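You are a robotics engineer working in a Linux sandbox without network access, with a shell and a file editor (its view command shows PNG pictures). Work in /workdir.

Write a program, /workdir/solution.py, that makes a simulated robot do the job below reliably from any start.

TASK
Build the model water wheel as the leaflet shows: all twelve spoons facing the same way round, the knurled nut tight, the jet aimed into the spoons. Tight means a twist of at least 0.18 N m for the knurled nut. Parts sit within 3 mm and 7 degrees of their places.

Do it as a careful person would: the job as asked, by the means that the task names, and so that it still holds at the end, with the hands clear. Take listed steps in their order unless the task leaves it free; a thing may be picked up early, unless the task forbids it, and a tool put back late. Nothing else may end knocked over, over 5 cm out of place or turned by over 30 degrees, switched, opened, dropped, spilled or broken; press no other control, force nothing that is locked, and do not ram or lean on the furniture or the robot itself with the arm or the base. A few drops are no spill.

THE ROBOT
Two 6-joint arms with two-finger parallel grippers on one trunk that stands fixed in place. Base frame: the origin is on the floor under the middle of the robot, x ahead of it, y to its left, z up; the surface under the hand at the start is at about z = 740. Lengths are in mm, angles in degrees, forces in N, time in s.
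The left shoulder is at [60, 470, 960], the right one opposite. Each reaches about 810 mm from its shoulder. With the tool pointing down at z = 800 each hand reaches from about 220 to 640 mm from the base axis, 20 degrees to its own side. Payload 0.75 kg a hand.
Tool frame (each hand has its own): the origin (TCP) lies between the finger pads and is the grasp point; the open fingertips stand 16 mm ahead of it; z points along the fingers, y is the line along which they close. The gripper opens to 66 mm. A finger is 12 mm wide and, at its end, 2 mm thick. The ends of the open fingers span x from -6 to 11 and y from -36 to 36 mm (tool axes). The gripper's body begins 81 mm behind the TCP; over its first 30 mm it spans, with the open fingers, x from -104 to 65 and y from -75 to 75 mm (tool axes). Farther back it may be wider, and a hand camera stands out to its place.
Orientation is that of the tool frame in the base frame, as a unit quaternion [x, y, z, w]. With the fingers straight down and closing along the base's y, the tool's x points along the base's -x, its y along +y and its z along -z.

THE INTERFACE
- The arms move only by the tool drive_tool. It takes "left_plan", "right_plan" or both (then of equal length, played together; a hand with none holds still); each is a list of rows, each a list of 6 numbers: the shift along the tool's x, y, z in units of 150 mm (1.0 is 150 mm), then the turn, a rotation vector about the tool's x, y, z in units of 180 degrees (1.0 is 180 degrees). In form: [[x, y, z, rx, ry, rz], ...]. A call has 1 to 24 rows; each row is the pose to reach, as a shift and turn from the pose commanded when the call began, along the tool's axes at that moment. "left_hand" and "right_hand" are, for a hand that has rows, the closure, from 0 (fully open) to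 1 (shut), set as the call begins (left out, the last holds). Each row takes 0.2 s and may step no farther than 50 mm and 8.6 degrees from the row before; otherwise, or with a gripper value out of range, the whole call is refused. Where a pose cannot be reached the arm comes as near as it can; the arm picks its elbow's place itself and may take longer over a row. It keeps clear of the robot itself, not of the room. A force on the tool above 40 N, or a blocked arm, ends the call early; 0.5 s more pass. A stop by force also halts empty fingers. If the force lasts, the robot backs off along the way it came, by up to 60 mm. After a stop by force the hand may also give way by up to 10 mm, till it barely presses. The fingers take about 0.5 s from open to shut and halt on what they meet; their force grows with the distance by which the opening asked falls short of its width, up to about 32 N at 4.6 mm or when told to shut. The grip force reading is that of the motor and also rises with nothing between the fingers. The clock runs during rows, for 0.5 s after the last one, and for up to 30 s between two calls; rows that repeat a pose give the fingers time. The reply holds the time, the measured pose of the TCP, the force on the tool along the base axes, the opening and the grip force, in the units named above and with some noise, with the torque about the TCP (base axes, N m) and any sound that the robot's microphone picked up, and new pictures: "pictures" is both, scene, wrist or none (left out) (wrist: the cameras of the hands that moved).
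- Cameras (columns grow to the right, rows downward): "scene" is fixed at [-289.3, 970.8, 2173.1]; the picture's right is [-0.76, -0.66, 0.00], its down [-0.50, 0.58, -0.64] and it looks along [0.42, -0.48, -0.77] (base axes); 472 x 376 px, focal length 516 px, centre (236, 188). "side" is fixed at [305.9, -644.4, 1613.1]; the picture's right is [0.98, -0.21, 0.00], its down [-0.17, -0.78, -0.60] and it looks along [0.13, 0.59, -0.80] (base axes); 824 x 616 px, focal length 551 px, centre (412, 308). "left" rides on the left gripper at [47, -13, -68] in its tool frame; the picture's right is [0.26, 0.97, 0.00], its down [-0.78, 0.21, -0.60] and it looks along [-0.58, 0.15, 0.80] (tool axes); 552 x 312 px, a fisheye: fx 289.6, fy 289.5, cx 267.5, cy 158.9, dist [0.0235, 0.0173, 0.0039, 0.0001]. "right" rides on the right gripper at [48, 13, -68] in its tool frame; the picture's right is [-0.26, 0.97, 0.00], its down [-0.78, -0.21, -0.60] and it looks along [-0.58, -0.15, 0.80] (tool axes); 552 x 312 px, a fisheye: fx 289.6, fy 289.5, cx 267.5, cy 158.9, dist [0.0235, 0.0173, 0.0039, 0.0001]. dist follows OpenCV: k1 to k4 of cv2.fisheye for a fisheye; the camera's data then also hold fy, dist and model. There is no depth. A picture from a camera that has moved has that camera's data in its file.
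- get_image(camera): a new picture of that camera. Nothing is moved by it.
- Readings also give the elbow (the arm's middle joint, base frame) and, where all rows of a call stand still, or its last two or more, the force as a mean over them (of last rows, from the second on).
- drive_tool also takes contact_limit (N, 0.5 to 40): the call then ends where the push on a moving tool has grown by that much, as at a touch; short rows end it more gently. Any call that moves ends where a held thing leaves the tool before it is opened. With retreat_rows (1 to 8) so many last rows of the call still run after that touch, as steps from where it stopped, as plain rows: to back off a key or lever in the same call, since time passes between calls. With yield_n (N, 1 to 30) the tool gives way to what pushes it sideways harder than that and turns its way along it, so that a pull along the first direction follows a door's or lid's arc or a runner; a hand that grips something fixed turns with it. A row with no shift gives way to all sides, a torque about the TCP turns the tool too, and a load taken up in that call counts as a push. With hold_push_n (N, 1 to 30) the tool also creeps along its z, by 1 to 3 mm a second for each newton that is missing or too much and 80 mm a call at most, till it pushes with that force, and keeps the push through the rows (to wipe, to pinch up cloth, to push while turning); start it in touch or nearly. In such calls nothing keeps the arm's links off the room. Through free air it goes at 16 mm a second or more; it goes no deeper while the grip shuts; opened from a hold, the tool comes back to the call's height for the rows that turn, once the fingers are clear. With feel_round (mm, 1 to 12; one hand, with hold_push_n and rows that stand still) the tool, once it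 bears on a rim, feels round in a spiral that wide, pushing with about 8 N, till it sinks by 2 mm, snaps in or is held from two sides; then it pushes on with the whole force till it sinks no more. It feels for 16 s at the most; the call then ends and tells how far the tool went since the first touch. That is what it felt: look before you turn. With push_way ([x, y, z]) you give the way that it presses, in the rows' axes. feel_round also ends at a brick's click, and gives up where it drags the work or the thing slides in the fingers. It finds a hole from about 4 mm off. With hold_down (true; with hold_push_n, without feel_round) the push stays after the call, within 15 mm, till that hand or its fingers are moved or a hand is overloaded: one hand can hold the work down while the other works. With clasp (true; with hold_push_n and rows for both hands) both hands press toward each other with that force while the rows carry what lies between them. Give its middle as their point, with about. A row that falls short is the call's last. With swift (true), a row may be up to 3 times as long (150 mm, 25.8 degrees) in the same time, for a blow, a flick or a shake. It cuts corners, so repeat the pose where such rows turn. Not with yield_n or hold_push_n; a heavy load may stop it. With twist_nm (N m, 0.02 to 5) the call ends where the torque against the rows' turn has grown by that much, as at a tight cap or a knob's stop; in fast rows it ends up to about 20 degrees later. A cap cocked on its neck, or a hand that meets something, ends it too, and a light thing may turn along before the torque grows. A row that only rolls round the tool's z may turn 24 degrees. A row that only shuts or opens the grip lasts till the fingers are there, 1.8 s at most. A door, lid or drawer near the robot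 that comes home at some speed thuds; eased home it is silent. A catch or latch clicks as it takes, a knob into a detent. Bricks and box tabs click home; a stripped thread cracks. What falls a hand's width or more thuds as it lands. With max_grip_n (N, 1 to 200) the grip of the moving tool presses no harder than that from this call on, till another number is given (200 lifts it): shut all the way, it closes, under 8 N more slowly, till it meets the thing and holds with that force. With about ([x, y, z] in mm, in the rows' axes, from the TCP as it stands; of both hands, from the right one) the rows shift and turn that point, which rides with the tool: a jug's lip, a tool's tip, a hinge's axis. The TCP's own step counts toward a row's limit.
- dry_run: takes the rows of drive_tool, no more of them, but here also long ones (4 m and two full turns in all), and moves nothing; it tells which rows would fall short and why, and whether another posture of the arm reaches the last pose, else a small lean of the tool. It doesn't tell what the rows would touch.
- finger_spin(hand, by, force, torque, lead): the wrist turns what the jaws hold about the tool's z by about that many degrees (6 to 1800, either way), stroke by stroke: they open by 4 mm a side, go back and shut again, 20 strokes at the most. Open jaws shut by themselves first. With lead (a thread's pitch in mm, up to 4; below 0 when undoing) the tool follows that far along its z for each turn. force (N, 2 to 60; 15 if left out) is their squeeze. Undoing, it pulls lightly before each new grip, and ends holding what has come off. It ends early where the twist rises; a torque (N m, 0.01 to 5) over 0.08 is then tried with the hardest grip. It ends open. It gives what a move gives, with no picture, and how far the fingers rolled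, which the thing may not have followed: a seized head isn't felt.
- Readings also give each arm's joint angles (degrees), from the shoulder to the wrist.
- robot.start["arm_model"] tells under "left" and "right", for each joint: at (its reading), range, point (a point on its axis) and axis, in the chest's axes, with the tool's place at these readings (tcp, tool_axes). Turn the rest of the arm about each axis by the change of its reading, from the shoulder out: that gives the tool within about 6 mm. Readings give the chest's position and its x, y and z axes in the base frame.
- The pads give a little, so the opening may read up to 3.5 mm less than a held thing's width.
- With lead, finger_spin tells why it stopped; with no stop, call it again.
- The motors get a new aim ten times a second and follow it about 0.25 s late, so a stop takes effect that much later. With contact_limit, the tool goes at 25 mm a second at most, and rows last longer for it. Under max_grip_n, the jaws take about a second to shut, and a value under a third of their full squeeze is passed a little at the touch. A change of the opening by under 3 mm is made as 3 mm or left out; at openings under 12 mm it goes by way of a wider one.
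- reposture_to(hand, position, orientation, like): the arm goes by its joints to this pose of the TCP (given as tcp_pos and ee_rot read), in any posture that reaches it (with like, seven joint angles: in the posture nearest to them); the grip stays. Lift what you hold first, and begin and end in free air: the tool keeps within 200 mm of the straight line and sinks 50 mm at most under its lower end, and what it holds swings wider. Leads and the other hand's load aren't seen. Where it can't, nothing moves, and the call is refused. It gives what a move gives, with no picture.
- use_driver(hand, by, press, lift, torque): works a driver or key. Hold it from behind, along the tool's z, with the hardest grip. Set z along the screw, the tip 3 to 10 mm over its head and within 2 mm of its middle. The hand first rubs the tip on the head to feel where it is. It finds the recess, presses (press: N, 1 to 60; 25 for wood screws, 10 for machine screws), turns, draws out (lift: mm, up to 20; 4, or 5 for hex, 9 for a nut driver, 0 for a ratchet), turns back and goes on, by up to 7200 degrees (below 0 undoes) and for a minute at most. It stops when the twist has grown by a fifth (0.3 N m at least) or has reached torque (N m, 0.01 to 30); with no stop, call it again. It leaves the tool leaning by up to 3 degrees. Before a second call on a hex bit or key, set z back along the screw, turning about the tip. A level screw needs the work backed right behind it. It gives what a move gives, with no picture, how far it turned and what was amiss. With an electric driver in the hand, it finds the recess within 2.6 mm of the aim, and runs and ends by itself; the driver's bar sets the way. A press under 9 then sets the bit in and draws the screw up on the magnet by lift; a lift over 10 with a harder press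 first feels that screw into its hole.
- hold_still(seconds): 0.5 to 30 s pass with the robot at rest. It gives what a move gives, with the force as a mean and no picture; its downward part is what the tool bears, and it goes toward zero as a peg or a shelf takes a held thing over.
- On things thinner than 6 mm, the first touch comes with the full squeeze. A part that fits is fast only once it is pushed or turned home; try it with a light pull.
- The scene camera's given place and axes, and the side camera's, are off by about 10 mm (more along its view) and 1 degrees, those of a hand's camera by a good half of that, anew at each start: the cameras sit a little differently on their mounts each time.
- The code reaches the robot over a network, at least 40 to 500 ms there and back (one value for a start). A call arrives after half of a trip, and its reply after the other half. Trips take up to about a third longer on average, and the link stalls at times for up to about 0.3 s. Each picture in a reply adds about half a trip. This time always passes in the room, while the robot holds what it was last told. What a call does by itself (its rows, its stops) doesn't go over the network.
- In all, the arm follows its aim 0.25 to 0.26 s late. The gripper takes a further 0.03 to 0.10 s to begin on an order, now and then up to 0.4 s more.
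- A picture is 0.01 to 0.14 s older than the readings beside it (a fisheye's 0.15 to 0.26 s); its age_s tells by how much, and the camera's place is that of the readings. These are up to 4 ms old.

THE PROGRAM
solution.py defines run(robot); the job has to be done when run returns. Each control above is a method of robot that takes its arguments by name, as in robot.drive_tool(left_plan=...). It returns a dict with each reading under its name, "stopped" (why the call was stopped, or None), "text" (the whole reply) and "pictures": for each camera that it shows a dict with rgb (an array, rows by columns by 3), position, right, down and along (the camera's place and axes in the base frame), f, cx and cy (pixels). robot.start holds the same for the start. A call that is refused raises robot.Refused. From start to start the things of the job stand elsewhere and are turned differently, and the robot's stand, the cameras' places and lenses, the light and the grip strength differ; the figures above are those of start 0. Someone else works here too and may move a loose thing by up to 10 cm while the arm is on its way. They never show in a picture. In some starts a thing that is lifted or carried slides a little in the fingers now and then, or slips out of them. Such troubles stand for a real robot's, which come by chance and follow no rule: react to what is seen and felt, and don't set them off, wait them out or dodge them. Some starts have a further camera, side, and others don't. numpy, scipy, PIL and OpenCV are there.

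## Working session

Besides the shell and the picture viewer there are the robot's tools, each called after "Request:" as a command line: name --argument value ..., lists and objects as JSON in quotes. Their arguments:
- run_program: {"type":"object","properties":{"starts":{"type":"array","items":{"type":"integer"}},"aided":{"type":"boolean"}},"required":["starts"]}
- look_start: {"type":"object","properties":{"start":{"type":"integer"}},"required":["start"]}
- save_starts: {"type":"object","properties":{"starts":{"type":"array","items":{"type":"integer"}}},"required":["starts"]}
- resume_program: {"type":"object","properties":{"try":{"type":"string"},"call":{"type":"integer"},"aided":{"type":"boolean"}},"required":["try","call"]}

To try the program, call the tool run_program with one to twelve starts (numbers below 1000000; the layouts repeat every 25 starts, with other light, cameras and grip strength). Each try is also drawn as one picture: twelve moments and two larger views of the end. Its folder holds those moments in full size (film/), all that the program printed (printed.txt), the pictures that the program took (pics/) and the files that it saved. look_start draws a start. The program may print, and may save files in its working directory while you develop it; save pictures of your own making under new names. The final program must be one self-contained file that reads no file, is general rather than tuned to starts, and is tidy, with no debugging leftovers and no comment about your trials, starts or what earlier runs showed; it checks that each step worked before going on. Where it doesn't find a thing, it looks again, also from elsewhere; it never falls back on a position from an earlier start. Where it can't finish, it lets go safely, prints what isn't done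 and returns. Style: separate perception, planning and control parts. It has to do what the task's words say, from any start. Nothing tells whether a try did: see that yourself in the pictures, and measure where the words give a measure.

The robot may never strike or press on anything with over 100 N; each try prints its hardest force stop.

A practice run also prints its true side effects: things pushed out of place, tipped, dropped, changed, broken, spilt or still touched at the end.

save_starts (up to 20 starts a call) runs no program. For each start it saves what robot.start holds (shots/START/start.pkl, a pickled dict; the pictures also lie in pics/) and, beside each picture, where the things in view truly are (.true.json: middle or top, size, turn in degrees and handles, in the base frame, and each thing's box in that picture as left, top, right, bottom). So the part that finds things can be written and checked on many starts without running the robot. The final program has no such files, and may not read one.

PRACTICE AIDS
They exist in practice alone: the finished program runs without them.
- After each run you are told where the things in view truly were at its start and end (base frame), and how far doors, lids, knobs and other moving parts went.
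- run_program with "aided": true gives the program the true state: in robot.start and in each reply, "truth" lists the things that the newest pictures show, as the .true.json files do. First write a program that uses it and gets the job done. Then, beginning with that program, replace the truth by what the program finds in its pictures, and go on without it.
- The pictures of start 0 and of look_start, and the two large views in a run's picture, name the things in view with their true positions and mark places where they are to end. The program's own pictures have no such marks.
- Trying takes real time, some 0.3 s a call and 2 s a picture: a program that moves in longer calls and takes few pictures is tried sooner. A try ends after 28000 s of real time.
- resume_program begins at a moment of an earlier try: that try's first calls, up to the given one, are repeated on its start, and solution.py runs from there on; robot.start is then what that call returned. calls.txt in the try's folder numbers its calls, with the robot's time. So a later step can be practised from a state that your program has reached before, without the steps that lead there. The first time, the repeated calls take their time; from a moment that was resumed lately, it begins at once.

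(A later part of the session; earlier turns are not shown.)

```bash
cd /workdir; cat src/58_check.py src/60_space.py src/30_kit.py src/38_scene.py
```

```text
# ----------------------------------------------------------------------------------------------------------------
# Perception: checking on known things
# ----------------------------------------------------------------------------------------------------------------

POOR_MERIT = 0.55
LOOSE_SD = np.array([3, 3, 2, 5, 5, 5])
BASE_SD = np.array([3, 3, 1, 0.3, 0.3, 3])
SEATED_SD = np.array([2, 2, 2, 3, 3, 3])
HELD_SD = np.array([3, 0.3, 3, 3, 6, 1.5])
OFFERED_SD = np.array([3, 3, 3, 4, 4, 4])
AXLE_SD = np.array([1, 1, 0.3, 0.1, 0.1, 1])
NARROW, WIDE = (2.4, 1.5, 1.2), (7, 4.5, 2.4, 1.5, 1.2)

# The turn by which a part faces the wrong way, and the piece of it that tells.
TELLTALES = {SPOON: (rx(180), BOWL), NOZZLE: (rz(180), NOZZLE)}


def refit(views, thing, sd, others, guesses=(), pivot=None):
    """A known thing where the views have it. Guesses are further poses to begin from, if its own is not enough."""
    def fit(start, spreads, handicap):
        found = align(views, start, sd, spreads, others, pivot)
        found.merit = merit(views, found, others, 1.5) - handicap
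        return found

    best = best_of([fit(thing, NARROW, 0.0), fit(thing, WIDE, 0.01)])
    if best.merit < GOOD_MERIT:
        starts = sorted(map(thing.at, guesses), key=lambda start: -merit(views[-1:], start, others, 5))
        best = best_of([best] + [fit(start, WIDE, 0.04) for start in starts[:8]])
    return best


def refit_loose(views, part, scene):
    """A loose part near where it was."""
    others = scene.without(part)
    found = refit(views, part, LOOSE_SD, others)
    found.merit -= unrest(found, others)
    return found if found.merit > GOOD_MERIT + 0.15 else best_of([found, settle(views, part, others)])


def refit_either_way(views, part, sd, others):
    """A known part where the views have it, and whether they have it facing the other way."""
    found = refit(views, part, sd, others)
    if part.shape not in TELLTALES:
        return found, False
    turn, telltale = TELLTALES[part.shape]
    other = refit(views, part.at(part.pose @ turn), sd, others)
    scores = [fit.merit + edge_share(views, Thing(telltale, fit.pose), others) for fit in (found, other)]
    return (other, True) if scores[1] > scores[0] + 0.05 else (found, False)


def refit_base(views, base, scene, laden):
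    """The stand or the hub near where it was, or None. Laden, the hub is judged with what it bears, and may have spun."""
    start = (scene.laden(base) if laden else base).at(levelled(base.pose))
    others = scene.without(base, *(scene.borne_by(base) if laden else ()))
    found = refit(views, start, BASE_SD, others, [start.pose @ rz(yaw) for yaw in range(-45, 46, 5) if laden])
    last = edge_support(views[-1:], found, others, 1.5)
    return found if edge_share(views, found, others, 1.5) > 0.4 and (len(last) < 40 or last.mean() > 0.35) else None


def refit_square(views, hub, scene):
    """The pose of the hub's square end. The slots leave three ways open in which it may be turned."""
    poses = [hub.pose @ rz(360 / SLOTS * k) for k in range(3)]
    return best_of([refit(views, Thing(SQUARE, pose), AXLE_SD, scene.without(hub)) for pose in poses]).pose


def refit_held(view, shape, grip, others):
    """A part in the hand that took a view, by a grip from which it may have slid; a spoon may have rolled over."""
    pinch, pose = view.tool @ shift(PINCH - 2 * UP), view.tool @ inverse(grip.pose)
    rolls = (0, 90, 270) if shape is SPOON and abs(view.gap + 1 - grip.width) > 3 else (0,)
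    slid = [pinch @ shift(x, 0, z) @ ry(angle) @ inverse(pinch) @ pose @ rx(roll)
            for x, z, angle, roll in itertools.product((-6, 0, 6), (-4, 0, 4), range(-60, 61, 12), rolls)]
    bare = copy.copy(view)
    bare.blinds = []
    return refit([bare], Thing(shape, pose), HELD_SD, others, slid, pinch)


def deviation(shape, pose, other):
    """How far apart two poses of a shape are, in mm and in degrees. The turn of a round part about its axis is free."""
    distance = np.linalg.norm(apply(pose, shape.centre) - apply(other, shape.centre))
    if shape in (WASHER, COVER, NUT):
        return distance, angle_between(pose[:3, 2], other[:3, 2])
    return distance, np.linalg.norm(step_between(pose, other)[3:])


def sits(views, part, place, scene):
    """Whether the views show a part in a place on its base, the right way round. If so, it is moved to where it is."""
    goal = part.base.pose @ place
    found, reversed_ = refit_either_way(views, part.at(goal), SEATED_SD, scene.without(part))
    distance, angle = deviation(part.shape, found.pose, goal)
    if reversed_ or found.merit < POOR_MERIT or distance > 3.5 or angle > 7:
        return False
    part.pose = found.pose
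    return True
# ----------------------------------------------------------------------------------------------------------------
# Planning: free space and routes
# ----------------------------------------------------------------------------------------------------------------

TRAVEL = np.array([9.0, 9.0, 7.0, 3.5, 4.0, 1.6])
ROUTE_ROOM = 12.0


def hand_points(gap):
    return np.r_[finger_points(gap), PALM.points]


def hand_things(tool, gap):
    return [Thing(PALM, tool)] + [Thing(FINGER, tool @ pose) for pose in finger_poses(gap)]


def travel(a, b):
    """About how far (mm) the hand goes between two sets of joint angles."""
    return np.linalg.norm((b - a) * TRAVEL, axis=-1)


def plan_route(scene, arm, goal, things):
    """Joint angles, from one to the next of which the arm can go straight, ending at the goal; None if there are none."""
    points, start = arm.points(), arm.joints

    def room(path):
        return scene.room(apply_each([arm.calibration.tool(joints) for joints in path], points), things).min(1)

    ends = np.minimum(room([start, goal]) - 1.5, ROUTE_ROOM)

    def free(a, b):
        path = np.linspace(a, b, int(travel(a, b) / 14) + 2)
        needed = np.minimum(ends[0] + 0.1 * travel(start, path), ends[1] + 0.1 * travel(goal, path))
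        return all((room(path[k::4]) >= np.minimum(needed[k::4], ROUTE_ROOM)).all() for k in range(min(4, len(path))))

    def escapes(joints):
        pose, back = arm.calibration.tool(joints), unit((SHOULDERS[arm.side] - arm.calibration.tool(joints)[:3, 3]) * [1, 1, 0])
        poses = [shift(UP * up + back * inward) @ pose for up, inward in ((50, 0), (50, 50), (110, 30), (110, 110), (0, 90))]
        poses += [shift(UP * 60) @ pose @ shift(0, 0, -60), pose @ shift(0, 0, -70)]
        return [joints] + [via for via in arm.calibration.rough_joints(poses) if joint_room(via) > 0 and free(joints, via)]

    if free(start, goal):
        return [goal]
    firsts, lasts = escapes(start), escapes(goal)
    pairs = sorted(itertools.product(firsts, lasts), key=lambda p: travel(start, p[0]) + travel(*p) + travel(p[1], goal))
    for first, last in pairs[1:]:
        if free(first, last):
            return [first, last, goal]
    for swing, reach in itertools.product((0, -20, 20), ((-5, 95), (-30, 115), (10, 65))):
        for first, last in pairs[::3]:
            middle = (first + last) / 2
            middle[:3] = middle[0] + swing * INWARD[arm.side], *reach
            if free(first, middle) and free(middle, last):
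                return [first, middle, last, goal]
    return None


def sight_line(calibration):
    """The direction (in the tool's frame) of the middle of what the camera sees beside the fingers."""
    return unit([-0.38, -0.1 * calibration.eye[1, 3] / 13, 0.92])


def viewpoint(calibration, point, height, lean, roll, veer=0.0):
    """The tool's pose from which its camera, so high above a point, looks at it."""
    turn = pointing(bearing_of(calibration.side, point) + veer, lean, roll)
    sight = turn[:3, :3] @ sight_line(calibration)
    return shift(point + sight * height / min(sight[2], -0.4)) @ turn @ shift(-calibration.eye[:3, 3])


def viewpoints(scene, arm, point, height, count, things):
    """Free poses, one after the other, from which the camera sees a point from different sides."""
    calibration = arm.calibration
    poses = np.array([viewpoint(calibration, point, height, lean, roll, veer) for lean, roll, veer in itertools.product(
        (-15, 0, 15, 30, 45), (-165, -120, -80, -40, 0, 40, 80, 120, 165), (-40, 0, 40))])
    joints = calibration.rough_joints(poses)
    sights = unit((poses @ calibration.eye)[:, :3, 3] - point)
    costs = np.where((joint_room(joints) > 5) & (sights[:, 2] > 0.65), 3 * (1 - sights[:, 2]), np.inf)
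    found, before = [], arm.joints
    while len(found) < count and np.isfinite(costs).any():
        best = np.argmin(costs + np.nan_to_num(travel(before, joints)) / 500)
        costs[best] = np.inf
        if scene.room(apply(poses[best], arm.points()), things).min() > ROUTE_ROOM:
            found.append(poses[best])
            before = joints[best]
            costs += 2 * np.exp(-np.square(sights - sights[best]).sum(1) / 0.25)
    return found


def survey_poses(calibration):
    """Poses from which the camera sees its half of the table twice over, with the wrist turned every way."""
    side = calibration.side
    stops = [(-14, 300, -12, 0), (-10, 470, 0, 0), (0, 620, 15, 10), (25, 630, 10, -20), (48, 660, 18, 0), (30, 470, -10, 15),
             (40, 320, -15, -10), (57, 500, 10, 85), (42, 480, 20, 95), (26, 400, 0, 90), (10, 420, 10, 80),
             (-8, 290, 12, 160), (-2, 450, 30, 165), (14, 570, 35, 165), (30, 400, 25, 165), (48, 580, 35, 160),
             (38, 560, 15, -100), (6, 440, 10, -90)]
    return [viewpoint(calibration, apply(shift(SHOULDERS[side] * [1, 1, 0]) @ rz(INWARD[side] * bearing), [reach, 0, TABLE]),
                      250, lean, INWARD[side] * roll) for bearing, reach, lean, roll in stops]
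# ----------------------------------------------------------------------------------------------------------------
# The kit
# ----------------------------------------------------------------------------------------------------------------

TABLE = 740.0
MAT = 10.0
SLOTS = 12
BOSS_TOP, AXLE_TOP, SOCKET_TOP = 33.6, 106.0, 39.0
SOCKET, HOLDER = (-93.3, 104.4), (22.3, -88.1)
CRADLES = list(itertools.product((-103.4, 26.6), range(-100, 101, 40)))
FLANGE_TOP, SLOT_FLOOR, DRUM_TOP, THREAD_TOP, HUB_TOP = 5.8, 8.3, 21.85, 52.0, 69.0
COVER_TOP, WASHER_HEIGHT, NUT_HEIGHT, PULLEY_HEIGHT, PEG_LENGTH = 16.0, 8.0, 12.0, 18.0, 18.2
THREAD_START, PITCH = 46.3, 2.0
ROOT_RADIUS, STEM_HEIGHT, STEM_WIDTH = 35.25, 13.8, 6.1
LEAFLET_WIDTH, LEAFLET_FACE = 420.0, shift(0, 0, 4) @ ry(29.5)


def rack_shape():
    solids = [block(299, 259, 0, MAT, spacing=5)]
    for x, y in CRADLES:
        solids.append(block(43.2, 18.2, MAT, MAT + 5.7, x, y, 3))
        solids += [block(9.8, 4.4, MAT + 5.7, MAT + 12.5, x - 3.5, y + side, 3) for side in (-5.87, 5.87)]
    return Shape('rack', solids, 1.5)


def tray_shape():
    holder = prism([rectangle(40.2, 40.2, *HOLDER), rectangle(18.6, 18.6, *HOLDER)], MAT, MAT + 20)
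    pegs = [tube(0, radius, MAT, MAT + height).placed(shift(x, y, 0))
            for x, y, radius, height in ((-45, -29.9, 10.4, 8.2), (-115.3, -37.8, 4.9, 6.5), (105.3, -92, 7, 8.1))]
    return Shape('tray', [block(299.7, 260, 0, MAT, spacing=5), holder, *pegs], 2.0)


def stand_shape():
    board = 19.3
    return Shape('stand', [
        block(240, 260, 0, board, spacing=5), lathe([(0, board), (30, board), (22, BOSS_TOP), (0, BOSS_TOP)]),
        lathe([(0, BOSS_TOP), (5.9, BOSS_TOP), (5.9, 100.6), (3.2, AXLE_TOP), (0, AXLE_TOP)]),
        prism([rectangle(39.4, 39.4, *SOCKET), rectangle(18.8, 18.8, *SOCKET)], board, SOCKET_TOP)], 2.0)


def hub_shape():
    drum, neck, pocket, inner, outer, bore = 52.05, 3.36, 6.28, 34.9, 42.55, 6.0
    slot = [(outer, -neck), (outer, -pocket), (inner, -pocket), (inner, pocket), (outer, pocket), (outer, neck)]
    first = np.arcsin(neck / drum)
    rim = [(drum * np.cos(a), drum * np.sin(a)) for a in np.linspace(first, 2 * np.pi / SLOTS - first, 5)]
    outline = np.concatenate([np.array(slot + rim) @ rz(360 / SLOTS * k)[:2, :2].T for k in range(SLOTS)])
    return Shape('hub', [tube(bore, 76.3, 0, FLANGE_TOP, 3.5), tube(bore, drum, FLANGE_TOP, SLOT_FLOOR, 3.5),
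                         prism([outline], SLOT_FLOOR, DRUM_TOP),
                         tube(bore, 11.8, DRUM_TOP, 37.4), tube(bore, 11.8, 37.4, THREAD_TOP),
                         prism([rectangle(16.5, 16.5), circle(bore, 18)], THREAD_TOP, HUB_TOP)], mass=0.17)


def spoon_shape():
    """Along x from the root; it stands in the wheel with z up, and its bowl opens towards -y."""
    width, length, depth, wall = 13.65, 15.8, 10.3, 1.8
    angles = np.radians(np.linspace(0, 90, 8))
    profile = np.r_[np.c_[np.sin(angles) * width, -np.cos(angles) * depth],
                    np.c_[np.sin(angles) * (width - wall), -np.cos(angles) * (depth - wall)][::-1]]
    bowl = lathe(profile, 2).placed(shift(59.5, -3.5, 0) @ np.diag([length / width, 1, 1, 1]) @ rx(90))
    half = STEM_HEIGHT / 2
    return Shape('spoon', [block(7, 12, -half, half, 3.5, spacing=1.5),
                           block(36.4, STEM_WIDTH, -half, half, 25.2, spacing=2), bowl], 0.75, 0.045)


def pulley_shape():
    half, hole = PULLEY_HEIGHT / 2, rectangle(17.3, 17.3)
    return Shape('pulley', [prism([circle(27, 60), hole], -half, 3.5 - half),
                            prism([circle(22, 48), hole], 3.5 - half, half - 3.5),
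                            prism([circle(27, 60), hole], half - 3.5, half)])


def nozzle_shape():
    """A block on a square peg; the jet leaves along x."""
    return Shape('nozzle', [block(24.1, 25, 0, 28.8, spacing=2), block(18.1, 18.1, -PEG_LENGTH, 0, spacing=2),
                            lathe([(0, 0), (10, 0), (3.8, 22.3), (0, 22.3)], 2).placed(shift(12, 0, 15.6) @ ry(90)),
                            tube(0, 5.7, 0, 13.1, 2).placed(shift(-12, 0, 15.6) @ ry(-90))])


RACK, TRAY, STAND, HUB = rack_shape(), tray_shape(), stand_shape(), hub_shape()
SPOON, PULLEY, NOZZLE = spoon_shape(), pulley_shape(), nozzle_shape()
BOWL, SQUARE = Shape('bowl', SPOON.solids[-1:], SPOON.cell), Shape('square', HUB.solids[-1:])
WASHER = Shape('washer', [tube(6.2, 20, -WASHER_HEIGHT / 2, WASHER_HEIGHT / 2, 2)])
NUT = Shape('nut', [tube(12, 22.4, -NUT_HEIGHT / 2, NUT_HEIGHT / 2, 2)])
COVER = Shape('cover', [lathe([(12, 0), (52.1, 0), (52.1, 3.8), (23.8, 3.8), (23.8, COVER_TOP), (12, COVER_TOP)])])
WHEEL = Shape('wheel', [lathe([(0, 0), (100, 2), (110.6, 15), (108, 22), (102, 27.3), (95, 28.8), (28, 26), (27, 70),
                               (0, 70)], 8)], 1.5)
LEAFLET = Shape('leaflet', [block(2, LEAFLET_WIDTH, 0, 297, 1, spacing=8).placed(LEAFLET_FACE)], 5.0)

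# Where the kit keeps parts, by their shape and that of the mat.
HOMES = {(SPOON, RACK): [shift(x - 18.1, y, MAT + 14.4) for x, y in CRADLES],
         (NOZZLE, TRAY): [shift(*HOLDER, MAT + 20) @ rz(yaw) for yaw in range(0, 360, 90)]}
# ----------------------------------------------------------------------------------------------------------------
# The scene
# ----------------------------------------------------------------------------------------------------------------


class Trouble(Exception):
    """A step did not go as it should."""


class Astray(Trouble):
    """A thing is not where the scene has it."""

    def __init__(self, thing, message):
        super().__init__(message)
        self.thing = thing


class Thing:
    """A shape at a pose.

    merit says how well the pictures bore it out, base is the thing on which it is seated, and riders are things
    (in its own frame) that are taken as one with it.
    """

    def __init__(self, shape, pose, base=None, riders=()):
        self.shape, self.pose, self.base, self.riders, self.merit = shape, pose, base, riders, 1.0

    def at(self, pose):
        return Thing(self.shape, pose, riders=self.riders)

    def pieces(self):
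        return [self] + [rider.at(self.pose @ rider.pose) for rider in self.riders]

    @property
    def place(self):
        return self.pose[:3, 3]

    @property
    def centre(self):
        return apply(self.pose, self.shape.centre)


def distances_to(things, points):
    """How far points are from the nearest of the things, up to FIELD_REACH."""
    flat = points.reshape(-1, 3)
    gaps, (x, y, z) = np.full(len(flat), FIELD_REACH), np.ascontiguousarray(flat.T)
    for thing in things:
        centre = thing.centre
        reach = abs(thing.pose[:3, :3]) @ (thing.shape.high - thing.shape.low) / 2 + FIELD_REACH
        near = np.flatnonzero(abs(z - centre[2]) < reach[2])
        near = near[(abs(x[near] - centre[0]) < reach[0]) & (abs(y[near] - centre[1]) < reach[1])]
        if len(near):
            gaps[near] = np.minimum(gaps[near], thing.shape.distances(apply(inverse(thing.pose), flat[near])))
    return gaps.reshape(points.shape[:-1])


class Scene:
    """What is known of the table. Till it has been surveyed, the hands stay above all that may be on it.

    middle is the point between the two mats, and leaflet is the pose of the leaflet's foot.
    """

    def __init__(self):
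        self.things = []
        self.floor = TABLE + AXLE_TOP + 5
        self.middle, self.leaflet = np.array([400.0, -40.0]), shift(575, -40, TABLE)

    def furnish(self, rack, tray, stand, leaflet):
        self.things += [rack, tray, stand]
        self.floor, self.middle, self.leaflet = TABLE, (rack.place + tray.place)[:2] / 2, leaflet.pose

    @property
    def bounds(self):
        return self.middle + np.array([[-225.0, -590.0], [400.0, 590.0]])

    def all(self, shape):
        return [thing for thing in self.things if thing.shape is shape]

    def loose(self, shape):
        return [thing for thing in self.all(shape) if thing.base is None]

    def seated(self, shape):
        return [thing for thing in self.all(shape) if thing.base is not None]

    def without(self, *things):
        return [thing for thing in self.things if thing not in things]

    def borne_by(self, base):
        """All that is seated on a thing, or on what is seated on it."""
        own = [thing for thing in self.things if thing.base is base]
        return own + [thing for one in own for thing in self.borne_by(one)]

    def laden(self, base):
        """A copy of a thing, with all that it bears as its riders."""
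        riders = [thing.at(inverse(base.pose) @ thing.pose) for thing in self.borne_by(base)]
        return Thing(base.shape, base.pose, riders=riders)

    def move(self, base, pose):
        """Moves a thing, and all that it bears."""
        move = pose @ inverse(base.pose)
        for thing in self.borne_by(base):
            thing.pose = move @ thing.pose
        base.pose = pose

    def off_leaflet(self, points):
        """How far points are from the space in which the leaflet leans."""
        local = apply(inverse(self.leaflet @ LEAFLET_FACE), points)
        return np.maximum(-local[..., 0], abs(local[..., 1]) - LEAFLET_WIDTH / 2) - 6

    def room(self, points, things):
        """How far points are from the table, the robot's platform, the leaflet and some things, up to FIELD_REACH."""
        platform = np.maximum(points[..., 0] - 188, points[..., 2] - 838)
        fixtures = np.minimum.reduce([points[..., 2] - self.floor, platform, self.off_leaflet(points)])
        return np.minimum(fixtures, distances_to(things, points))
```

```bash
cd /workdir; cat dev/main.py dev/lib.py dev/m.py dev/rf.py; cat src/40_view.py
```

```text
"""dev runner: the real Job with logging, snapshots, checkpoints. RESUME='run_dir/ck_x.pkl' resumes."""
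from lib import *
import lib, copyreg, traceback, resource
def _shape(name,k): return [v for v in vars(lib).values() if isinstance(v,Shape) and v.name==name][k]
def _red(sh):
    same=[v for v in vars(lib).values() if isinstance(v,Shape) and v.name==sh.name]; return _shape,(sh.name,[id(v) for v in same].index(id(sh)))
copyreg.pickle(Shape,_red)
View.__getstate__=lambda s:{**s.__dict__,'tensors':{},'rgb':None,'free':None}
View.__copy__=lambda s:(lambda v:(v.__dict__.update(s.__dict__),v)[1])(View.__new__(View))
from t9 import wdesc
class Spy:
    def __init__(s,r): s.r=r; s.start=r.start; s.n=0; s.last=r.start; s.seen=None
    def __getstate__(s): return {'n':s.n}
    def __setstate__(s,d): s.__dict__.update(d)
    def __getattr__(s,name):
        if name.startswith('__') or name=='r': raise AttributeError(name)
        if name=='Refused': return s.r.Refused
        def f(**k):
            rep=getattr(s.r,name)(**k); s.n+=1; s.last=rep; s.seen=rep.get('truth') or s.seen
            for w in ('thud','crack','click'):
                if w in rep['text']: log('SOUND',w)
            return rep
        return f
S=[None]
def log(*a):
    with open('log.txt','a') as f: print(S[0].n if S[0] else 0,*[np.round(x,1) if isinstance(x,np.ndarray) else f'{x:.2f}' if isinstance(x,float) else x for x in a],file=f)
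def patch(owner,name):
    def deco(f):
        old=getattr(owner,name); setattr(owner,name,lambda *a,**k:f(old,*a,**k))
    return deco
def caller(skip=('<lambda>','_')):
    return [f.name for f in traceback.extract_stack()[:-1] if '/src/' in f.filename and f.name not in ('refit_either_way','<genexpr>','<listcomp>')][-1]
@patch(Arm,'view_of')
def _(old,s,reply):
    v=old(s,reply); v.n=S[0].n; return v
@patch(lib,'refit')
def _(old,views,thing,sd,others,guesses=(),pivot=None,**k):
    t=time.process_time(); f=old(views,thing,sd,others,guesses,pivot,**k); tag=caller().replace('refit_','').replace('<listcomp>','list')
    st=np.r_[f.centre-thing.centre,step_between(thing.pose,f.pose)[3:]]
    log(' ',tag,thing.shape.name,views[-1].calibration.side[0],len(views),'m',float(f.merit),st,f'{time.process_time()-t:.1f}s')
    if not glob.glob(f'o{S[0].n:04d}_{tag}_{thing.shape.name}*'): cv2.imwrite(f'o{S[0].n:04d}_{tag}_{thing.shape.name}.jpg',overlay(views[-1],f.pieces(),1.5,[o for o in others if o is not thing]),[1,80])
    with open('refits.pkl','ab') as o: pickle.dump((S[0].n,tag,views,thing,sd,list(others),pivot,f),o)
    return f
@patch(Planner,'way')
def _(old,s,shape,*a,**k):
    t=time.process_time(); w=old(s,shape,*a,**k); log('  way',caller()[4:],wdesc(shape,w),f'{time.process_time()-t:.1f}s'); return w
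@patch(Crew,'shut')
def _(old,s,arm,grip,*a):
    try: old(s,arm,grip,*a)
    finally: log('  shut',arm.side[0],'gap',float(arm.gap),'of',grip.width)
@patch(Crew,'reach')
def _(old,s,arm,goal):
    try: old(s,arm,goal)
    finally: log('  reach',step_between(arm.pose,goal))
@patch(Crew,'lower')
def _(old,s,arm,goal,entry):
    follow=arm.follow; out=[]
    def f(aims,*a,**k):
        r=follow(aims,*a,**k); d=apply(inverse(goal),(arm.pose@arm.load.pose)[:3,3]); out.append(('o' if len(aims)>12 else '')+f'{d[0]:.1f},{d[1]:.1f},{(arm.pose@arm.load.pose-goal)[2,3]:.1f}'); return r
    arm.follow=f
    try: return old(s,arm,goal,entry)
    finally: del arm.follow; log('  lower',' '.join(out))
@patch(Crew,'turn_wheel')
def _(old,s,hub,angle): log('  turn_wheel',angle); return old(s,hub,angle)
@patch(Crew,'draw_stand')
def _(old,s,arm,stand,move):
    p=stand.place.copy(); old(s,arm,stand,move); log('! draw',move,stand.place-p)
@patch(Crew,'put_down')
def _(old,s,arm): log('  put_down'); return old(s,arm)
@patch(Arm,'twist_about')
def _(old,s,p):
    t=old(s,p); TW.append(f'{t*100:.0f}'); return t
TW=[]
@patch(Job,'check_nut')
def _(old,s,*a):
    g=old(s,*a); log('  nut gap',float(g),'twists',' '.join(TW)); TW.clear(); return g
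@patch(lib,'find')
def _(old,views,shape,*a,**k):
    t=time.process_time(); f=old(views,shape,*a,**k); log('  find',shape.name,' '.join(f'{x.merit:.2f}' for x in f),f[0].centre if len(f)==1 else '',f'{time.process_time()-t:.0f}s'); return f
@patch(Job,'choose')
def _(old,s,shape):
    part,way=old(s,shape); log('  chose',shape.name,part.centre); return part,way
@patch(Job,'recover')
def _(old,s,trouble,**k):
    log('TROUBLE',trouble); 
    if S[0] and S[0].seen: pickle.dump(S[0].seen,open(f'truth{S[0].n}.pkl','wb'))
    return old(s,trouble,**k)
def start(robot,resume=None,upto=99,spoons=13):
    skip=False
    if resume:
        job,spy,index=pickle.load(open('/workdir/runs/'+resume,'rb')); spy.r=robot; spy.start=spy.last=robot.start; spy.seen=None
    else: spy=Spy(robot); job=Job(spy); index=0
    S[0]=spy; steps=job.steps(); t0=time.time()
    for k,(name,step) in list(enumerate(steps))[index:upto]:
        if 3<k<17 and (skip or k-3>spoons): continue
        log('STEP',k,name,f'{time.time()-t0:.0f}s')
        try: ok=job.persist(name,step)
        except Exception: log(traceback.format_exc()); print(traceback.format_exc()[-600:]); ok=False
        skip|=not ok
        if not ok:
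            log('FAILED',name); print('NOT DONE',name); job.persist(*steps[-1])
            if k<4: break
        pickle.dump((job,spy,k+1),open(f'ck_{k+1}.pkl','wb'))
    log('END',f'cpu {time.process_time():.0f}s wall {time.time()-t0:.0f}s mem {resource.getrusage(0).ru_maxrss//1024}MB')
import sys,glob,pickle,time,json,os
sys.path[:0]=['/workdir/dev','/workdir']
for _f in sorted(glob.glob('/workdir/src/*.py')): exec(compile(open(_f).read(),_f,'exec'))
from mont import montage
np.set_printoptions(suppress=True,linewidth=200,precision=2)
def load_survey(s):
    f=sorted(glob.glob(f'/workdir/runs/*_start{s}/survey.pkl'))[-1]; out,mounts=pickle.load(open(f,'rb'))
    C={k:Calibration(k,m) for k,m in mounts.items()}
    V=[View(o['picture'],C[o['side']],o['joints'],o['gap']) for o in out]
    return V,C,out
def bright(rgb,g=0.75): return (255*(rgb[...,::-1]/255.)**g).astype(np.uint8)
def overlay(v,things,scale=2,others=()):
    im=cv2.resize(bright(v.rgb),None,fx=scale,fy=scale,interpolation=cv2.INTER_CUBIC)
    for t in things:
        for p in trace_edges(v,t,others).pixels: cv2.circle(im,tuple(np.round(((p+0.5)*scale-0.5)*16).astype(int)),10,(255,255,0),-1,cv2.LINE_AA,4)
    return im
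def closeup(v,things,P,half,size=400,others=(),draw=True):
    z=unit(P-v.place); x=unit(np.cross(v.pose[:3,1],z)); y=np.cross(z,x); g=np.linspace(-half,half,size)
    m=v.pixels(P+g[None,:,None]*x+g[:,None,None]*y).astype(np.float32)
    im=bright(cv2.remap(v.rgb,m,None,cv2.INTER_LANCZOS4))
    for t in things if draw else ():
        d=trace_edges(v,t,others).points-v.place; d=d*(np.linalg.norm(P-v.place)/(d@z))[:,None]
        for p in (np.c_[d@x,d@y]+half)/(2*half)*(size-1): cv2.circle(im,tuple(np.round(p*16).astype(int)),12,(255,255,0),-1,cv2.LINE_AA,4)
    return im
def mosaic(V,z=750,step=1.5,xr=(200,760),yr=(-620,620)):
    x,y=np.meshgrid(np.arange(xr[1],xr[0],-step),np.arange(yr[1],yr[0],-step),indexing='ij'); P=np.stack([x,y,0*x+z],-1); acc=0;n=0
    for v in V:
        px=v.pixels(P); d=P-v.place; w=v.shows(px)*(-unit(d)[...,2])**6; acc=acc+sample(v.rgb,px)*w[...,None]; n=n+w
    return bright(acc/(n[...,None]+1e-9))
def load_cal(s):
    V,C,out=load_survey(s); e,P=pickle.load(open(f'/workdir/v/cal{s}.pkl','rb'))
    for k in C: C[k].errors,C[k].wood=e[k]
    for v in V: v.locate()
    W=[Thing(a,p) for a,p in zip((RACK,TRAY,STAND),P)]
    T={}
    for o in out:
        for t in o['truth']: T[(t['name'],tuple(t['centre'])) if 'spoon' in t['name'] else t['name']]=t
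    return V,C,W,T
SH={k.name:k for k in(RACK,TRAY,STAND,*LOOKS)}
def load_leaf(s): return Thing(LEAFLET,pickle.load(open(f'/workdir/v/leaf{s}.pkl','rb')))
def load_scene(s):
    V,C,W,T=load_cal(s); K=[Thing(SH[n],p) for n,p in pickle.load(open(f'/workdir/v/things{s}.pkl','rb'))]
    sc=Scene(); sc.furnish(*K[:3],load_leaf(s)); sc.things+=K[3:]; return V,C,sc,Planner(sc,C)
import sys,glob,cv2,numpy as np
# usage: m.py run pattern[,pattern] cols width
fs=sorted(sum([glob.glob(f"{'/tmp/mm' if sys.argv[1]=='mm' else '/workdir/runs/'+sys.argv[1]+'*'}/{p}") for p in sys.argv[2].split(',')],[])); cols=int(sys.argv[3]); w=int(sys.argv[4]); ims=[]
for f in fs:
    im=cv2.imread(f); im=cv2.resize(im,(w,int(w*im.shape[0]/im.shape[1])),interpolation=cv2.INTER_AREA); cv2.putText(im,f.split('/')[-1][:-4],(3,14),0,.5,(0,0,255),1); ims.append(im)
h=max(i.shape[0] for i in ims); ims=[np.pad(i,((0,h-i.shape[0]),(0,0),(0,0))) for i in ims]; ims+=[0*ims[0]]*(-len(ims)%cols)
cv2.imwrite('/workdir/v/a.png',np.vstack([np.hstack(ims[k:k+cols]) for k in range(0,len(ims),cols)]))
from main import *
@cache
def index(run,side):
    fs=sorted(glob.glob(f'/workdir/runs/{run}/pics/*_{side}.json'),key=lambda f:int(f.split('/')[-1].split('_')[0])); J=[json.load(open(f)) for f in fs]
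    return fs,np.array([[*j['position'],*np.multiply(j['along'],100)] for j in J])
def restore(run,v):
    if v.rgb is None:
        fs,P=index(run,v.calibration.side); c=tool_pose(v.calibration.side,v.joints)@v.calibration.mount
        d=np.linalg.norm(P-np.r_[c[:3,3],100*c[:3,2]],axis=1); N=np.array([int(f.split('/')[-1].split('_')[0]) for f in fs])
        k=np.argmin(d+0.003*abs(N-1.09*v.n)); v.file=fs[k][:-4]+'png'
        v.rgb=np.ascontiguousarray(cv2.imread(v.file)[...,::-1]); v.locate()
    return v
def refits(run,test=lambda n,tag,thing:True):
    f=open(f'/workdir/runs/{run}/refits.pkl','rb')
    while True:
        try: n,tag,views,thing,sd,others,pivot,fd=pickle.load(f)
        except EOFError: return
        if test(n,tag,thing): yield n,tag,[restore(run,v) for v in views],thing,sd,others,pivot,fd
import importlib.util
def raw(name,file):
    import ast
    t=ast.parse(open(glob.glob(f'/workdir/src/{file}*')[0]).read()); d=[x for x in t.body if getattr(x,'name','')==name]
    exec(compile(ast.Module(d,[]),name,'exec'),vars(lib)); return getattr(lib,name)
refit=raw('refit','58')
# ----------------------------------------------------------------------------------------------------------------
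# Perception: pictures, and models laid over them
# ----------------------------------------------------------------------------------------------------------------

FAINT = 0.025
Trace = namedtuple('Trace', 'ids points across pixels steps')
Match = namedtuple('Match', 'slopes offsets weights')


class Calibration:
    """How an arm and its camera truly lie, given what is read.

    The errors are those of the six joints, a step of the shoulder, and a step of the camera on its mount. wood is
    the table's colour as this camera sees it.
    """

    SD = np.r_[0.8, 0.8, 0.8, 3, 2.5, 3, 4, 4, 4, 0.4, 0.4, 0.05, 5, 5, 5, 0.6, 0.6, 0.6]
    GIVE = np.array([0, 0, -0.04, -0.2, -0.28, 0])

    def __init__(self, side, mount):
        self.side, self.mount, self.errors = side, mount, np.zeros(18)
        self.wood = np.zeros(3, np.float32)

    @property
    def base(self):
        return turn_about(SHOULDERS[self.side], nudge(self.errors[6:12]))

    @property
    def eye(self):
        """The camera's pose in the tool's frame."""
        return self.mount @ nudge(self.errors[12:])

    def frames(self, joints):
        bent = joints + self.errors[:6] + self.GIVE * weight_torques(self.side, joints)
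        return self.base @ joint_frames(self.side, bent)

    def tool(self, joints):
        return self.frames(joints)[-1]

    def rough_joints(self, poses):
        """The readings at which the tool is at these poses, without the give of the wrist."""
        return solve_joints(self.side, inverse(self.base) @ np.asarray(poses)) - self.errors[:6]

    def joints(self, pose):
        rough = self.rough_joints(pose)
        return rough - self.GIVE * weight_torques(self.side, rough)

    def slopes(self, joints):
        """The step of the camera (in the base frame) for each of the errors."""
        frames = self.frames(joints)
        turns = [adjoint(frame)[:, 3 + axis] for frame, axis in zip(frames, JOINT_AXES)]
        return np.c_[np.transpose(turns), adjoint(shift(SHOULDERS[self.side])), adjoint(frames[-1] @ self.eye)]


class View:
    """A picture of a hand's camera. free marks where its own fingers are not; blinds are things held before it."""

    def __init__(self, picture, calibration, joints, gap):
        self.rgb = np.ascontiguousarray(picture['rgb'][..., :3])
        self.focal = np.array([picture['f'], picture['fy']])
        self.middle = np.array([picture['cx'], picture['cy']])
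        self.lens = np.array(picture['dist'])
        self.calibration, self.joints, self.gap = calibration, joints, gap
        self.tensors, self.blinds = {}, []
        self.locate()

    @property
    def place(self):
        return self.pose[:3, 3]

    def locate(self, margin=3):
        self.tool = self.calibration.tool(self.joints)
        self.pose = self.tool @ self.calibration.eye
        self.free = np.ones(self.rgb.shape[:2], np.uint8)
        for pose in finger_poses(self.gap):
            for slab in np.round(self.pixels(apply(self.tool @ pose, FINGER_SLABS))).astype(np.int32):
                cv2.fillConvexPoly(self.free, cv2.convexHull(slab), 0)
        self.free = cv2.erode(self.free, np.ones((2 * margin + 1,) * 2), borderValue=0)

    def bend(self, angle):
        square, k = angle * angle, self.lens
        return 1 + square * (k[0] + square * (k[1] + square * (k[2] + square * k[3])))

    def pixels(self, points):
        local = (points - self.place) @ self.pose[:3, :3]
        radius = np.hypot(local[..., 0], local[..., 1]) + 1e-9
        angle = np.arctan2(radius, local[..., 2])
        return self.middle + self.focal * local[..., :2] * (angle * self.bend(angle) / radius)[..., None]

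    def shows(self, pixels):
        return sample(self.free, pixels, cv2.INTER_NEAREST) > 0

    def colours(self, rgb):
        """Brightness, red over green and green over blue, as logarithms, and less those of the table's wood."""
        mix = np.array([[0.35, 0.45, 0.2], [1.6, -1.6, 0], [0, 0.8, -0.8]], np.float32)
        return cv2.transform(np.log(rgb.astype(np.float32) + 18), mix) - self.calibration.wood

    def tensor(self, blur):
        """How sharply the picture changes, and in which way (as a doubled angle)."""
        if blur not in self.tensors:
            smooth = cv2.GaussianBlur(self.colours(self.rgb), (0, 0), blur)
            gx, gy = (cv2.Sobel(smooth, -1, a, 1 - a, scale=np.hypot(blur, 1) / 8) for a in (1, 0))
            total = np.ones((1, 3), np.float32)
            self.tensors[blur] = cv2.merge([cv2.transform(gx * gx - gy * gy, total), cv2.transform(2 * gx * gy, total)])
        return self.tensors[blur]


def sample(image, pixels, how=cv2.INTER_LINEAR):
    """The image's values at any array of pixels; zero outside."""
    flat = pixels.reshape(-1, 2).astype(np.float32)
    padded = np.zeros((len(flat) // 512 + 1, 512, 2), np.float32)
    padded.reshape(-1, 2)[:len(flat)] = flat
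    values = cv2.remap(image, padded, None, how).reshape((-1,) + image.shape[2:])
    return values[:len(flat)].reshape(pixels.shape[:-1] + image.shape[2:])


def in_line(view, a, b):
    """Whether two things may overlap in a view."""
    ways = [thing.centre - view.place for thing in (a, b)]
    sizes = [np.arcsin(min(1.0, thing.shape.radius / np.linalg.norm(way))) for thing, way in zip((a, b), ways)]
    return angle_between(*ways) < np.degrees(sum(sizes))


def unhidden(view, thing, points, others):
    """Which points of a thing are not behind one of the others."""
    seen = np.ones(len(points), bool)
    for other in (*others, *view.blinds):
        if other is not thing and seen.any() and in_line(view, thing, other):
            back = inverse(other.pose)
            seen[seen] = ~other.shape.hides(apply(back, points[seen] + 1.5 * UP), apply(back, view.place))
    return seen


def trace_edges(view, thing, others=(), most=None):
    """Where the edges of a thing should show in a view. A step is one pixel across the edge."""
    ids, across = thing.shape.edges(apply(inverse(thing.pose), view.place), most)
    points = apply(thing.pose, thing.shape.points[ids])
    pixels = view.pixels(points)
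    seen = view.shows(pixels)
    seen[seen] = unhidden(view, thing, points[seen], others)
    points, pixels, across = points[seen], pixels[seen], across[seen] @ thing.pose[:3, :3].T
    reach = np.linalg.norm(points - view.place, axis=1, keepdims=True) / view.focal[0]
    return Trace(ids[seen], points, across / reach, pixels, view.pixels(points + across * reach) - pixels)


def edge_strength(view, pixels, steps, blur):
    way = unit(steps)
    tensor = sample(view.tensor(blur), pixels)
    along = tensor[..., 0] * (way[..., 0] ** 2 - way[..., 1] ** 2) + tensor[..., 1] * 2 * way[..., 0] * way[..., 1]
    return np.sqrt(np.maximum(2 * along - np.hypot(tensor[..., 0], tensor[..., 1]), 0))


def edge_scores(views, thing, moves):
    """How well a thing's edges lie on those of the views, roughly, after each of some small moves."""
    scores = np.zeros(len(moves))
    for view in views:
        trace = trace_edges(view, thing, most=200)
        for part in np.array_split(np.arange(len(moves)), len(moves) // 1000 + 1):
            pixels = view.pixels(apply_each(moves[part], trace.points))
            strength = edge_strength(view, pixels, trace.steps, 2.0) * view.shows(pixels)
            scores[part] += (strength / (strength + 0.05)).sum(1)
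    return scores


def match_edges(view, trace, spread):
    """For each traced point, the three best edges of the picture nearby; spread (pixels) is how far off it may be."""
    blur = 0.8 if spread < 2.5 else 2.0
    stride = max(0.5, blur / 2)
    count = np.ceil((2.5 * spread + 1) / stride) + 1
    offsets = np.arange(-count, count + 1) * stride
    pixels = trace.pixels[:, None] + trace.steps[:, None] * offsets[:, None]
    strength = edge_strength(view, pixels, trace.steps[:, None], blur)
    left, here, right = strength[:, :-2], strength[:, 1:-1], strength[:, 2:]
    peaks = here * ((here > left) & (here >= right) & view.shows(pixels[:, 1:-1]))
    best = np.argsort(-peaks, axis=1)[:, :3]
    left, here, right, peaks = (np.take_along_axis(a, best, 1) for a in (left, here, right, peaks))
    fine = np.clip(0.5 * (right - left) / np.maximum(2 * here - left - right, 1e-6), -0.5, 0.5)
    slopes = np.c_[trace.across, np.radians(cross(trace.points, trace.across))]
    return Match(slopes, offsets[best + 1] + fine * stride, peaks ** 2 / (peaks ** 2 + FAINT ** 2))


def best_step(blocks, sd, gone, spread):
    """The change of some unknowns that lays traced points on their edges.

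    A block is a match, the unknowns that bear on it, and the step in the base frame that each of them causes.
    """
    step = np.zeros(len(gone))
    blocks = [(match, columns, match.slopes @ steps) for match, columns, steps in blocks]
    for narrowing in (1.0, 0.85, 0.7, 0.6):
        matrix, pull = np.diag(1 / np.square(sd)), -gone / np.square(sd)
        for match, columns, slopes in blocks:
            misses = (match.offsets - (slopes @ step[columns])[:, None]) / (spread * narrowing)
            likely = match.weights * np.exp(-0.5 * misses ** 2)
            share = slopes.T / ((likely.sum(1) + 0.25) * (4 + spread ** 2))
            matrix[np.ix_(columns, columns)] += (share * likely.sum(1)) @ slopes
            pull[columns] += share @ (likely * match.offsets).sum(1)
        step = np.linalg.solve(matrix, pull)
    return step


def trace_all(views, thing, others, most):
    """The traces of a thing and of its riders, each with its view."""
    pieces = thing.pieces()
    others = [other for other in others if other is not thing] + pieces
    traces = [(view, trace_edges(view, piece, others, most)) for view in views for piece in pieces]
    return [(view, trace) for view, trace in traces if len(trace.ids)]


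def align(views, thing, sd, spreads, others=(), pivot=None, most=300):
    """A copy of the thing, moved till its edges lie on those of the pictures. Each spread is one round.

    sd says how far it may be off, as a step along the axes of the pivot (by default upright, at the thing's centre).
    """
    pivot = shift(thing.centre) if pivot is None else pivot
    others = [other for other in others if other is not thing]
    found, gone = thing.at(thing.pose), np.zeros(6)
    for spread in spreads:
        steps = adjoint(shift(apply(pivot, gone[:3]) - pivot[:3, 3]) @ pivot)
        blocks = [(match_edges(view, trace, spread), np.arange(6), steps)
                  for view, trace in trace_all(views, found, others, most)]
        gone = gone + best_step(blocks, sd, gone, spread)
        found.pose = pivot @ nudge(gone) @ inverse(pivot) @ thing.pose
    return found


def support(view, trace, slack=1.0):
    """For each traced point, how clearly (0 to 1) the picture has an edge there."""
    match = match_edges(view, trace, slack)
    return (match.weights * np.exp(-0.5 * (match.offsets / slack) ** 2)).max(1)
```

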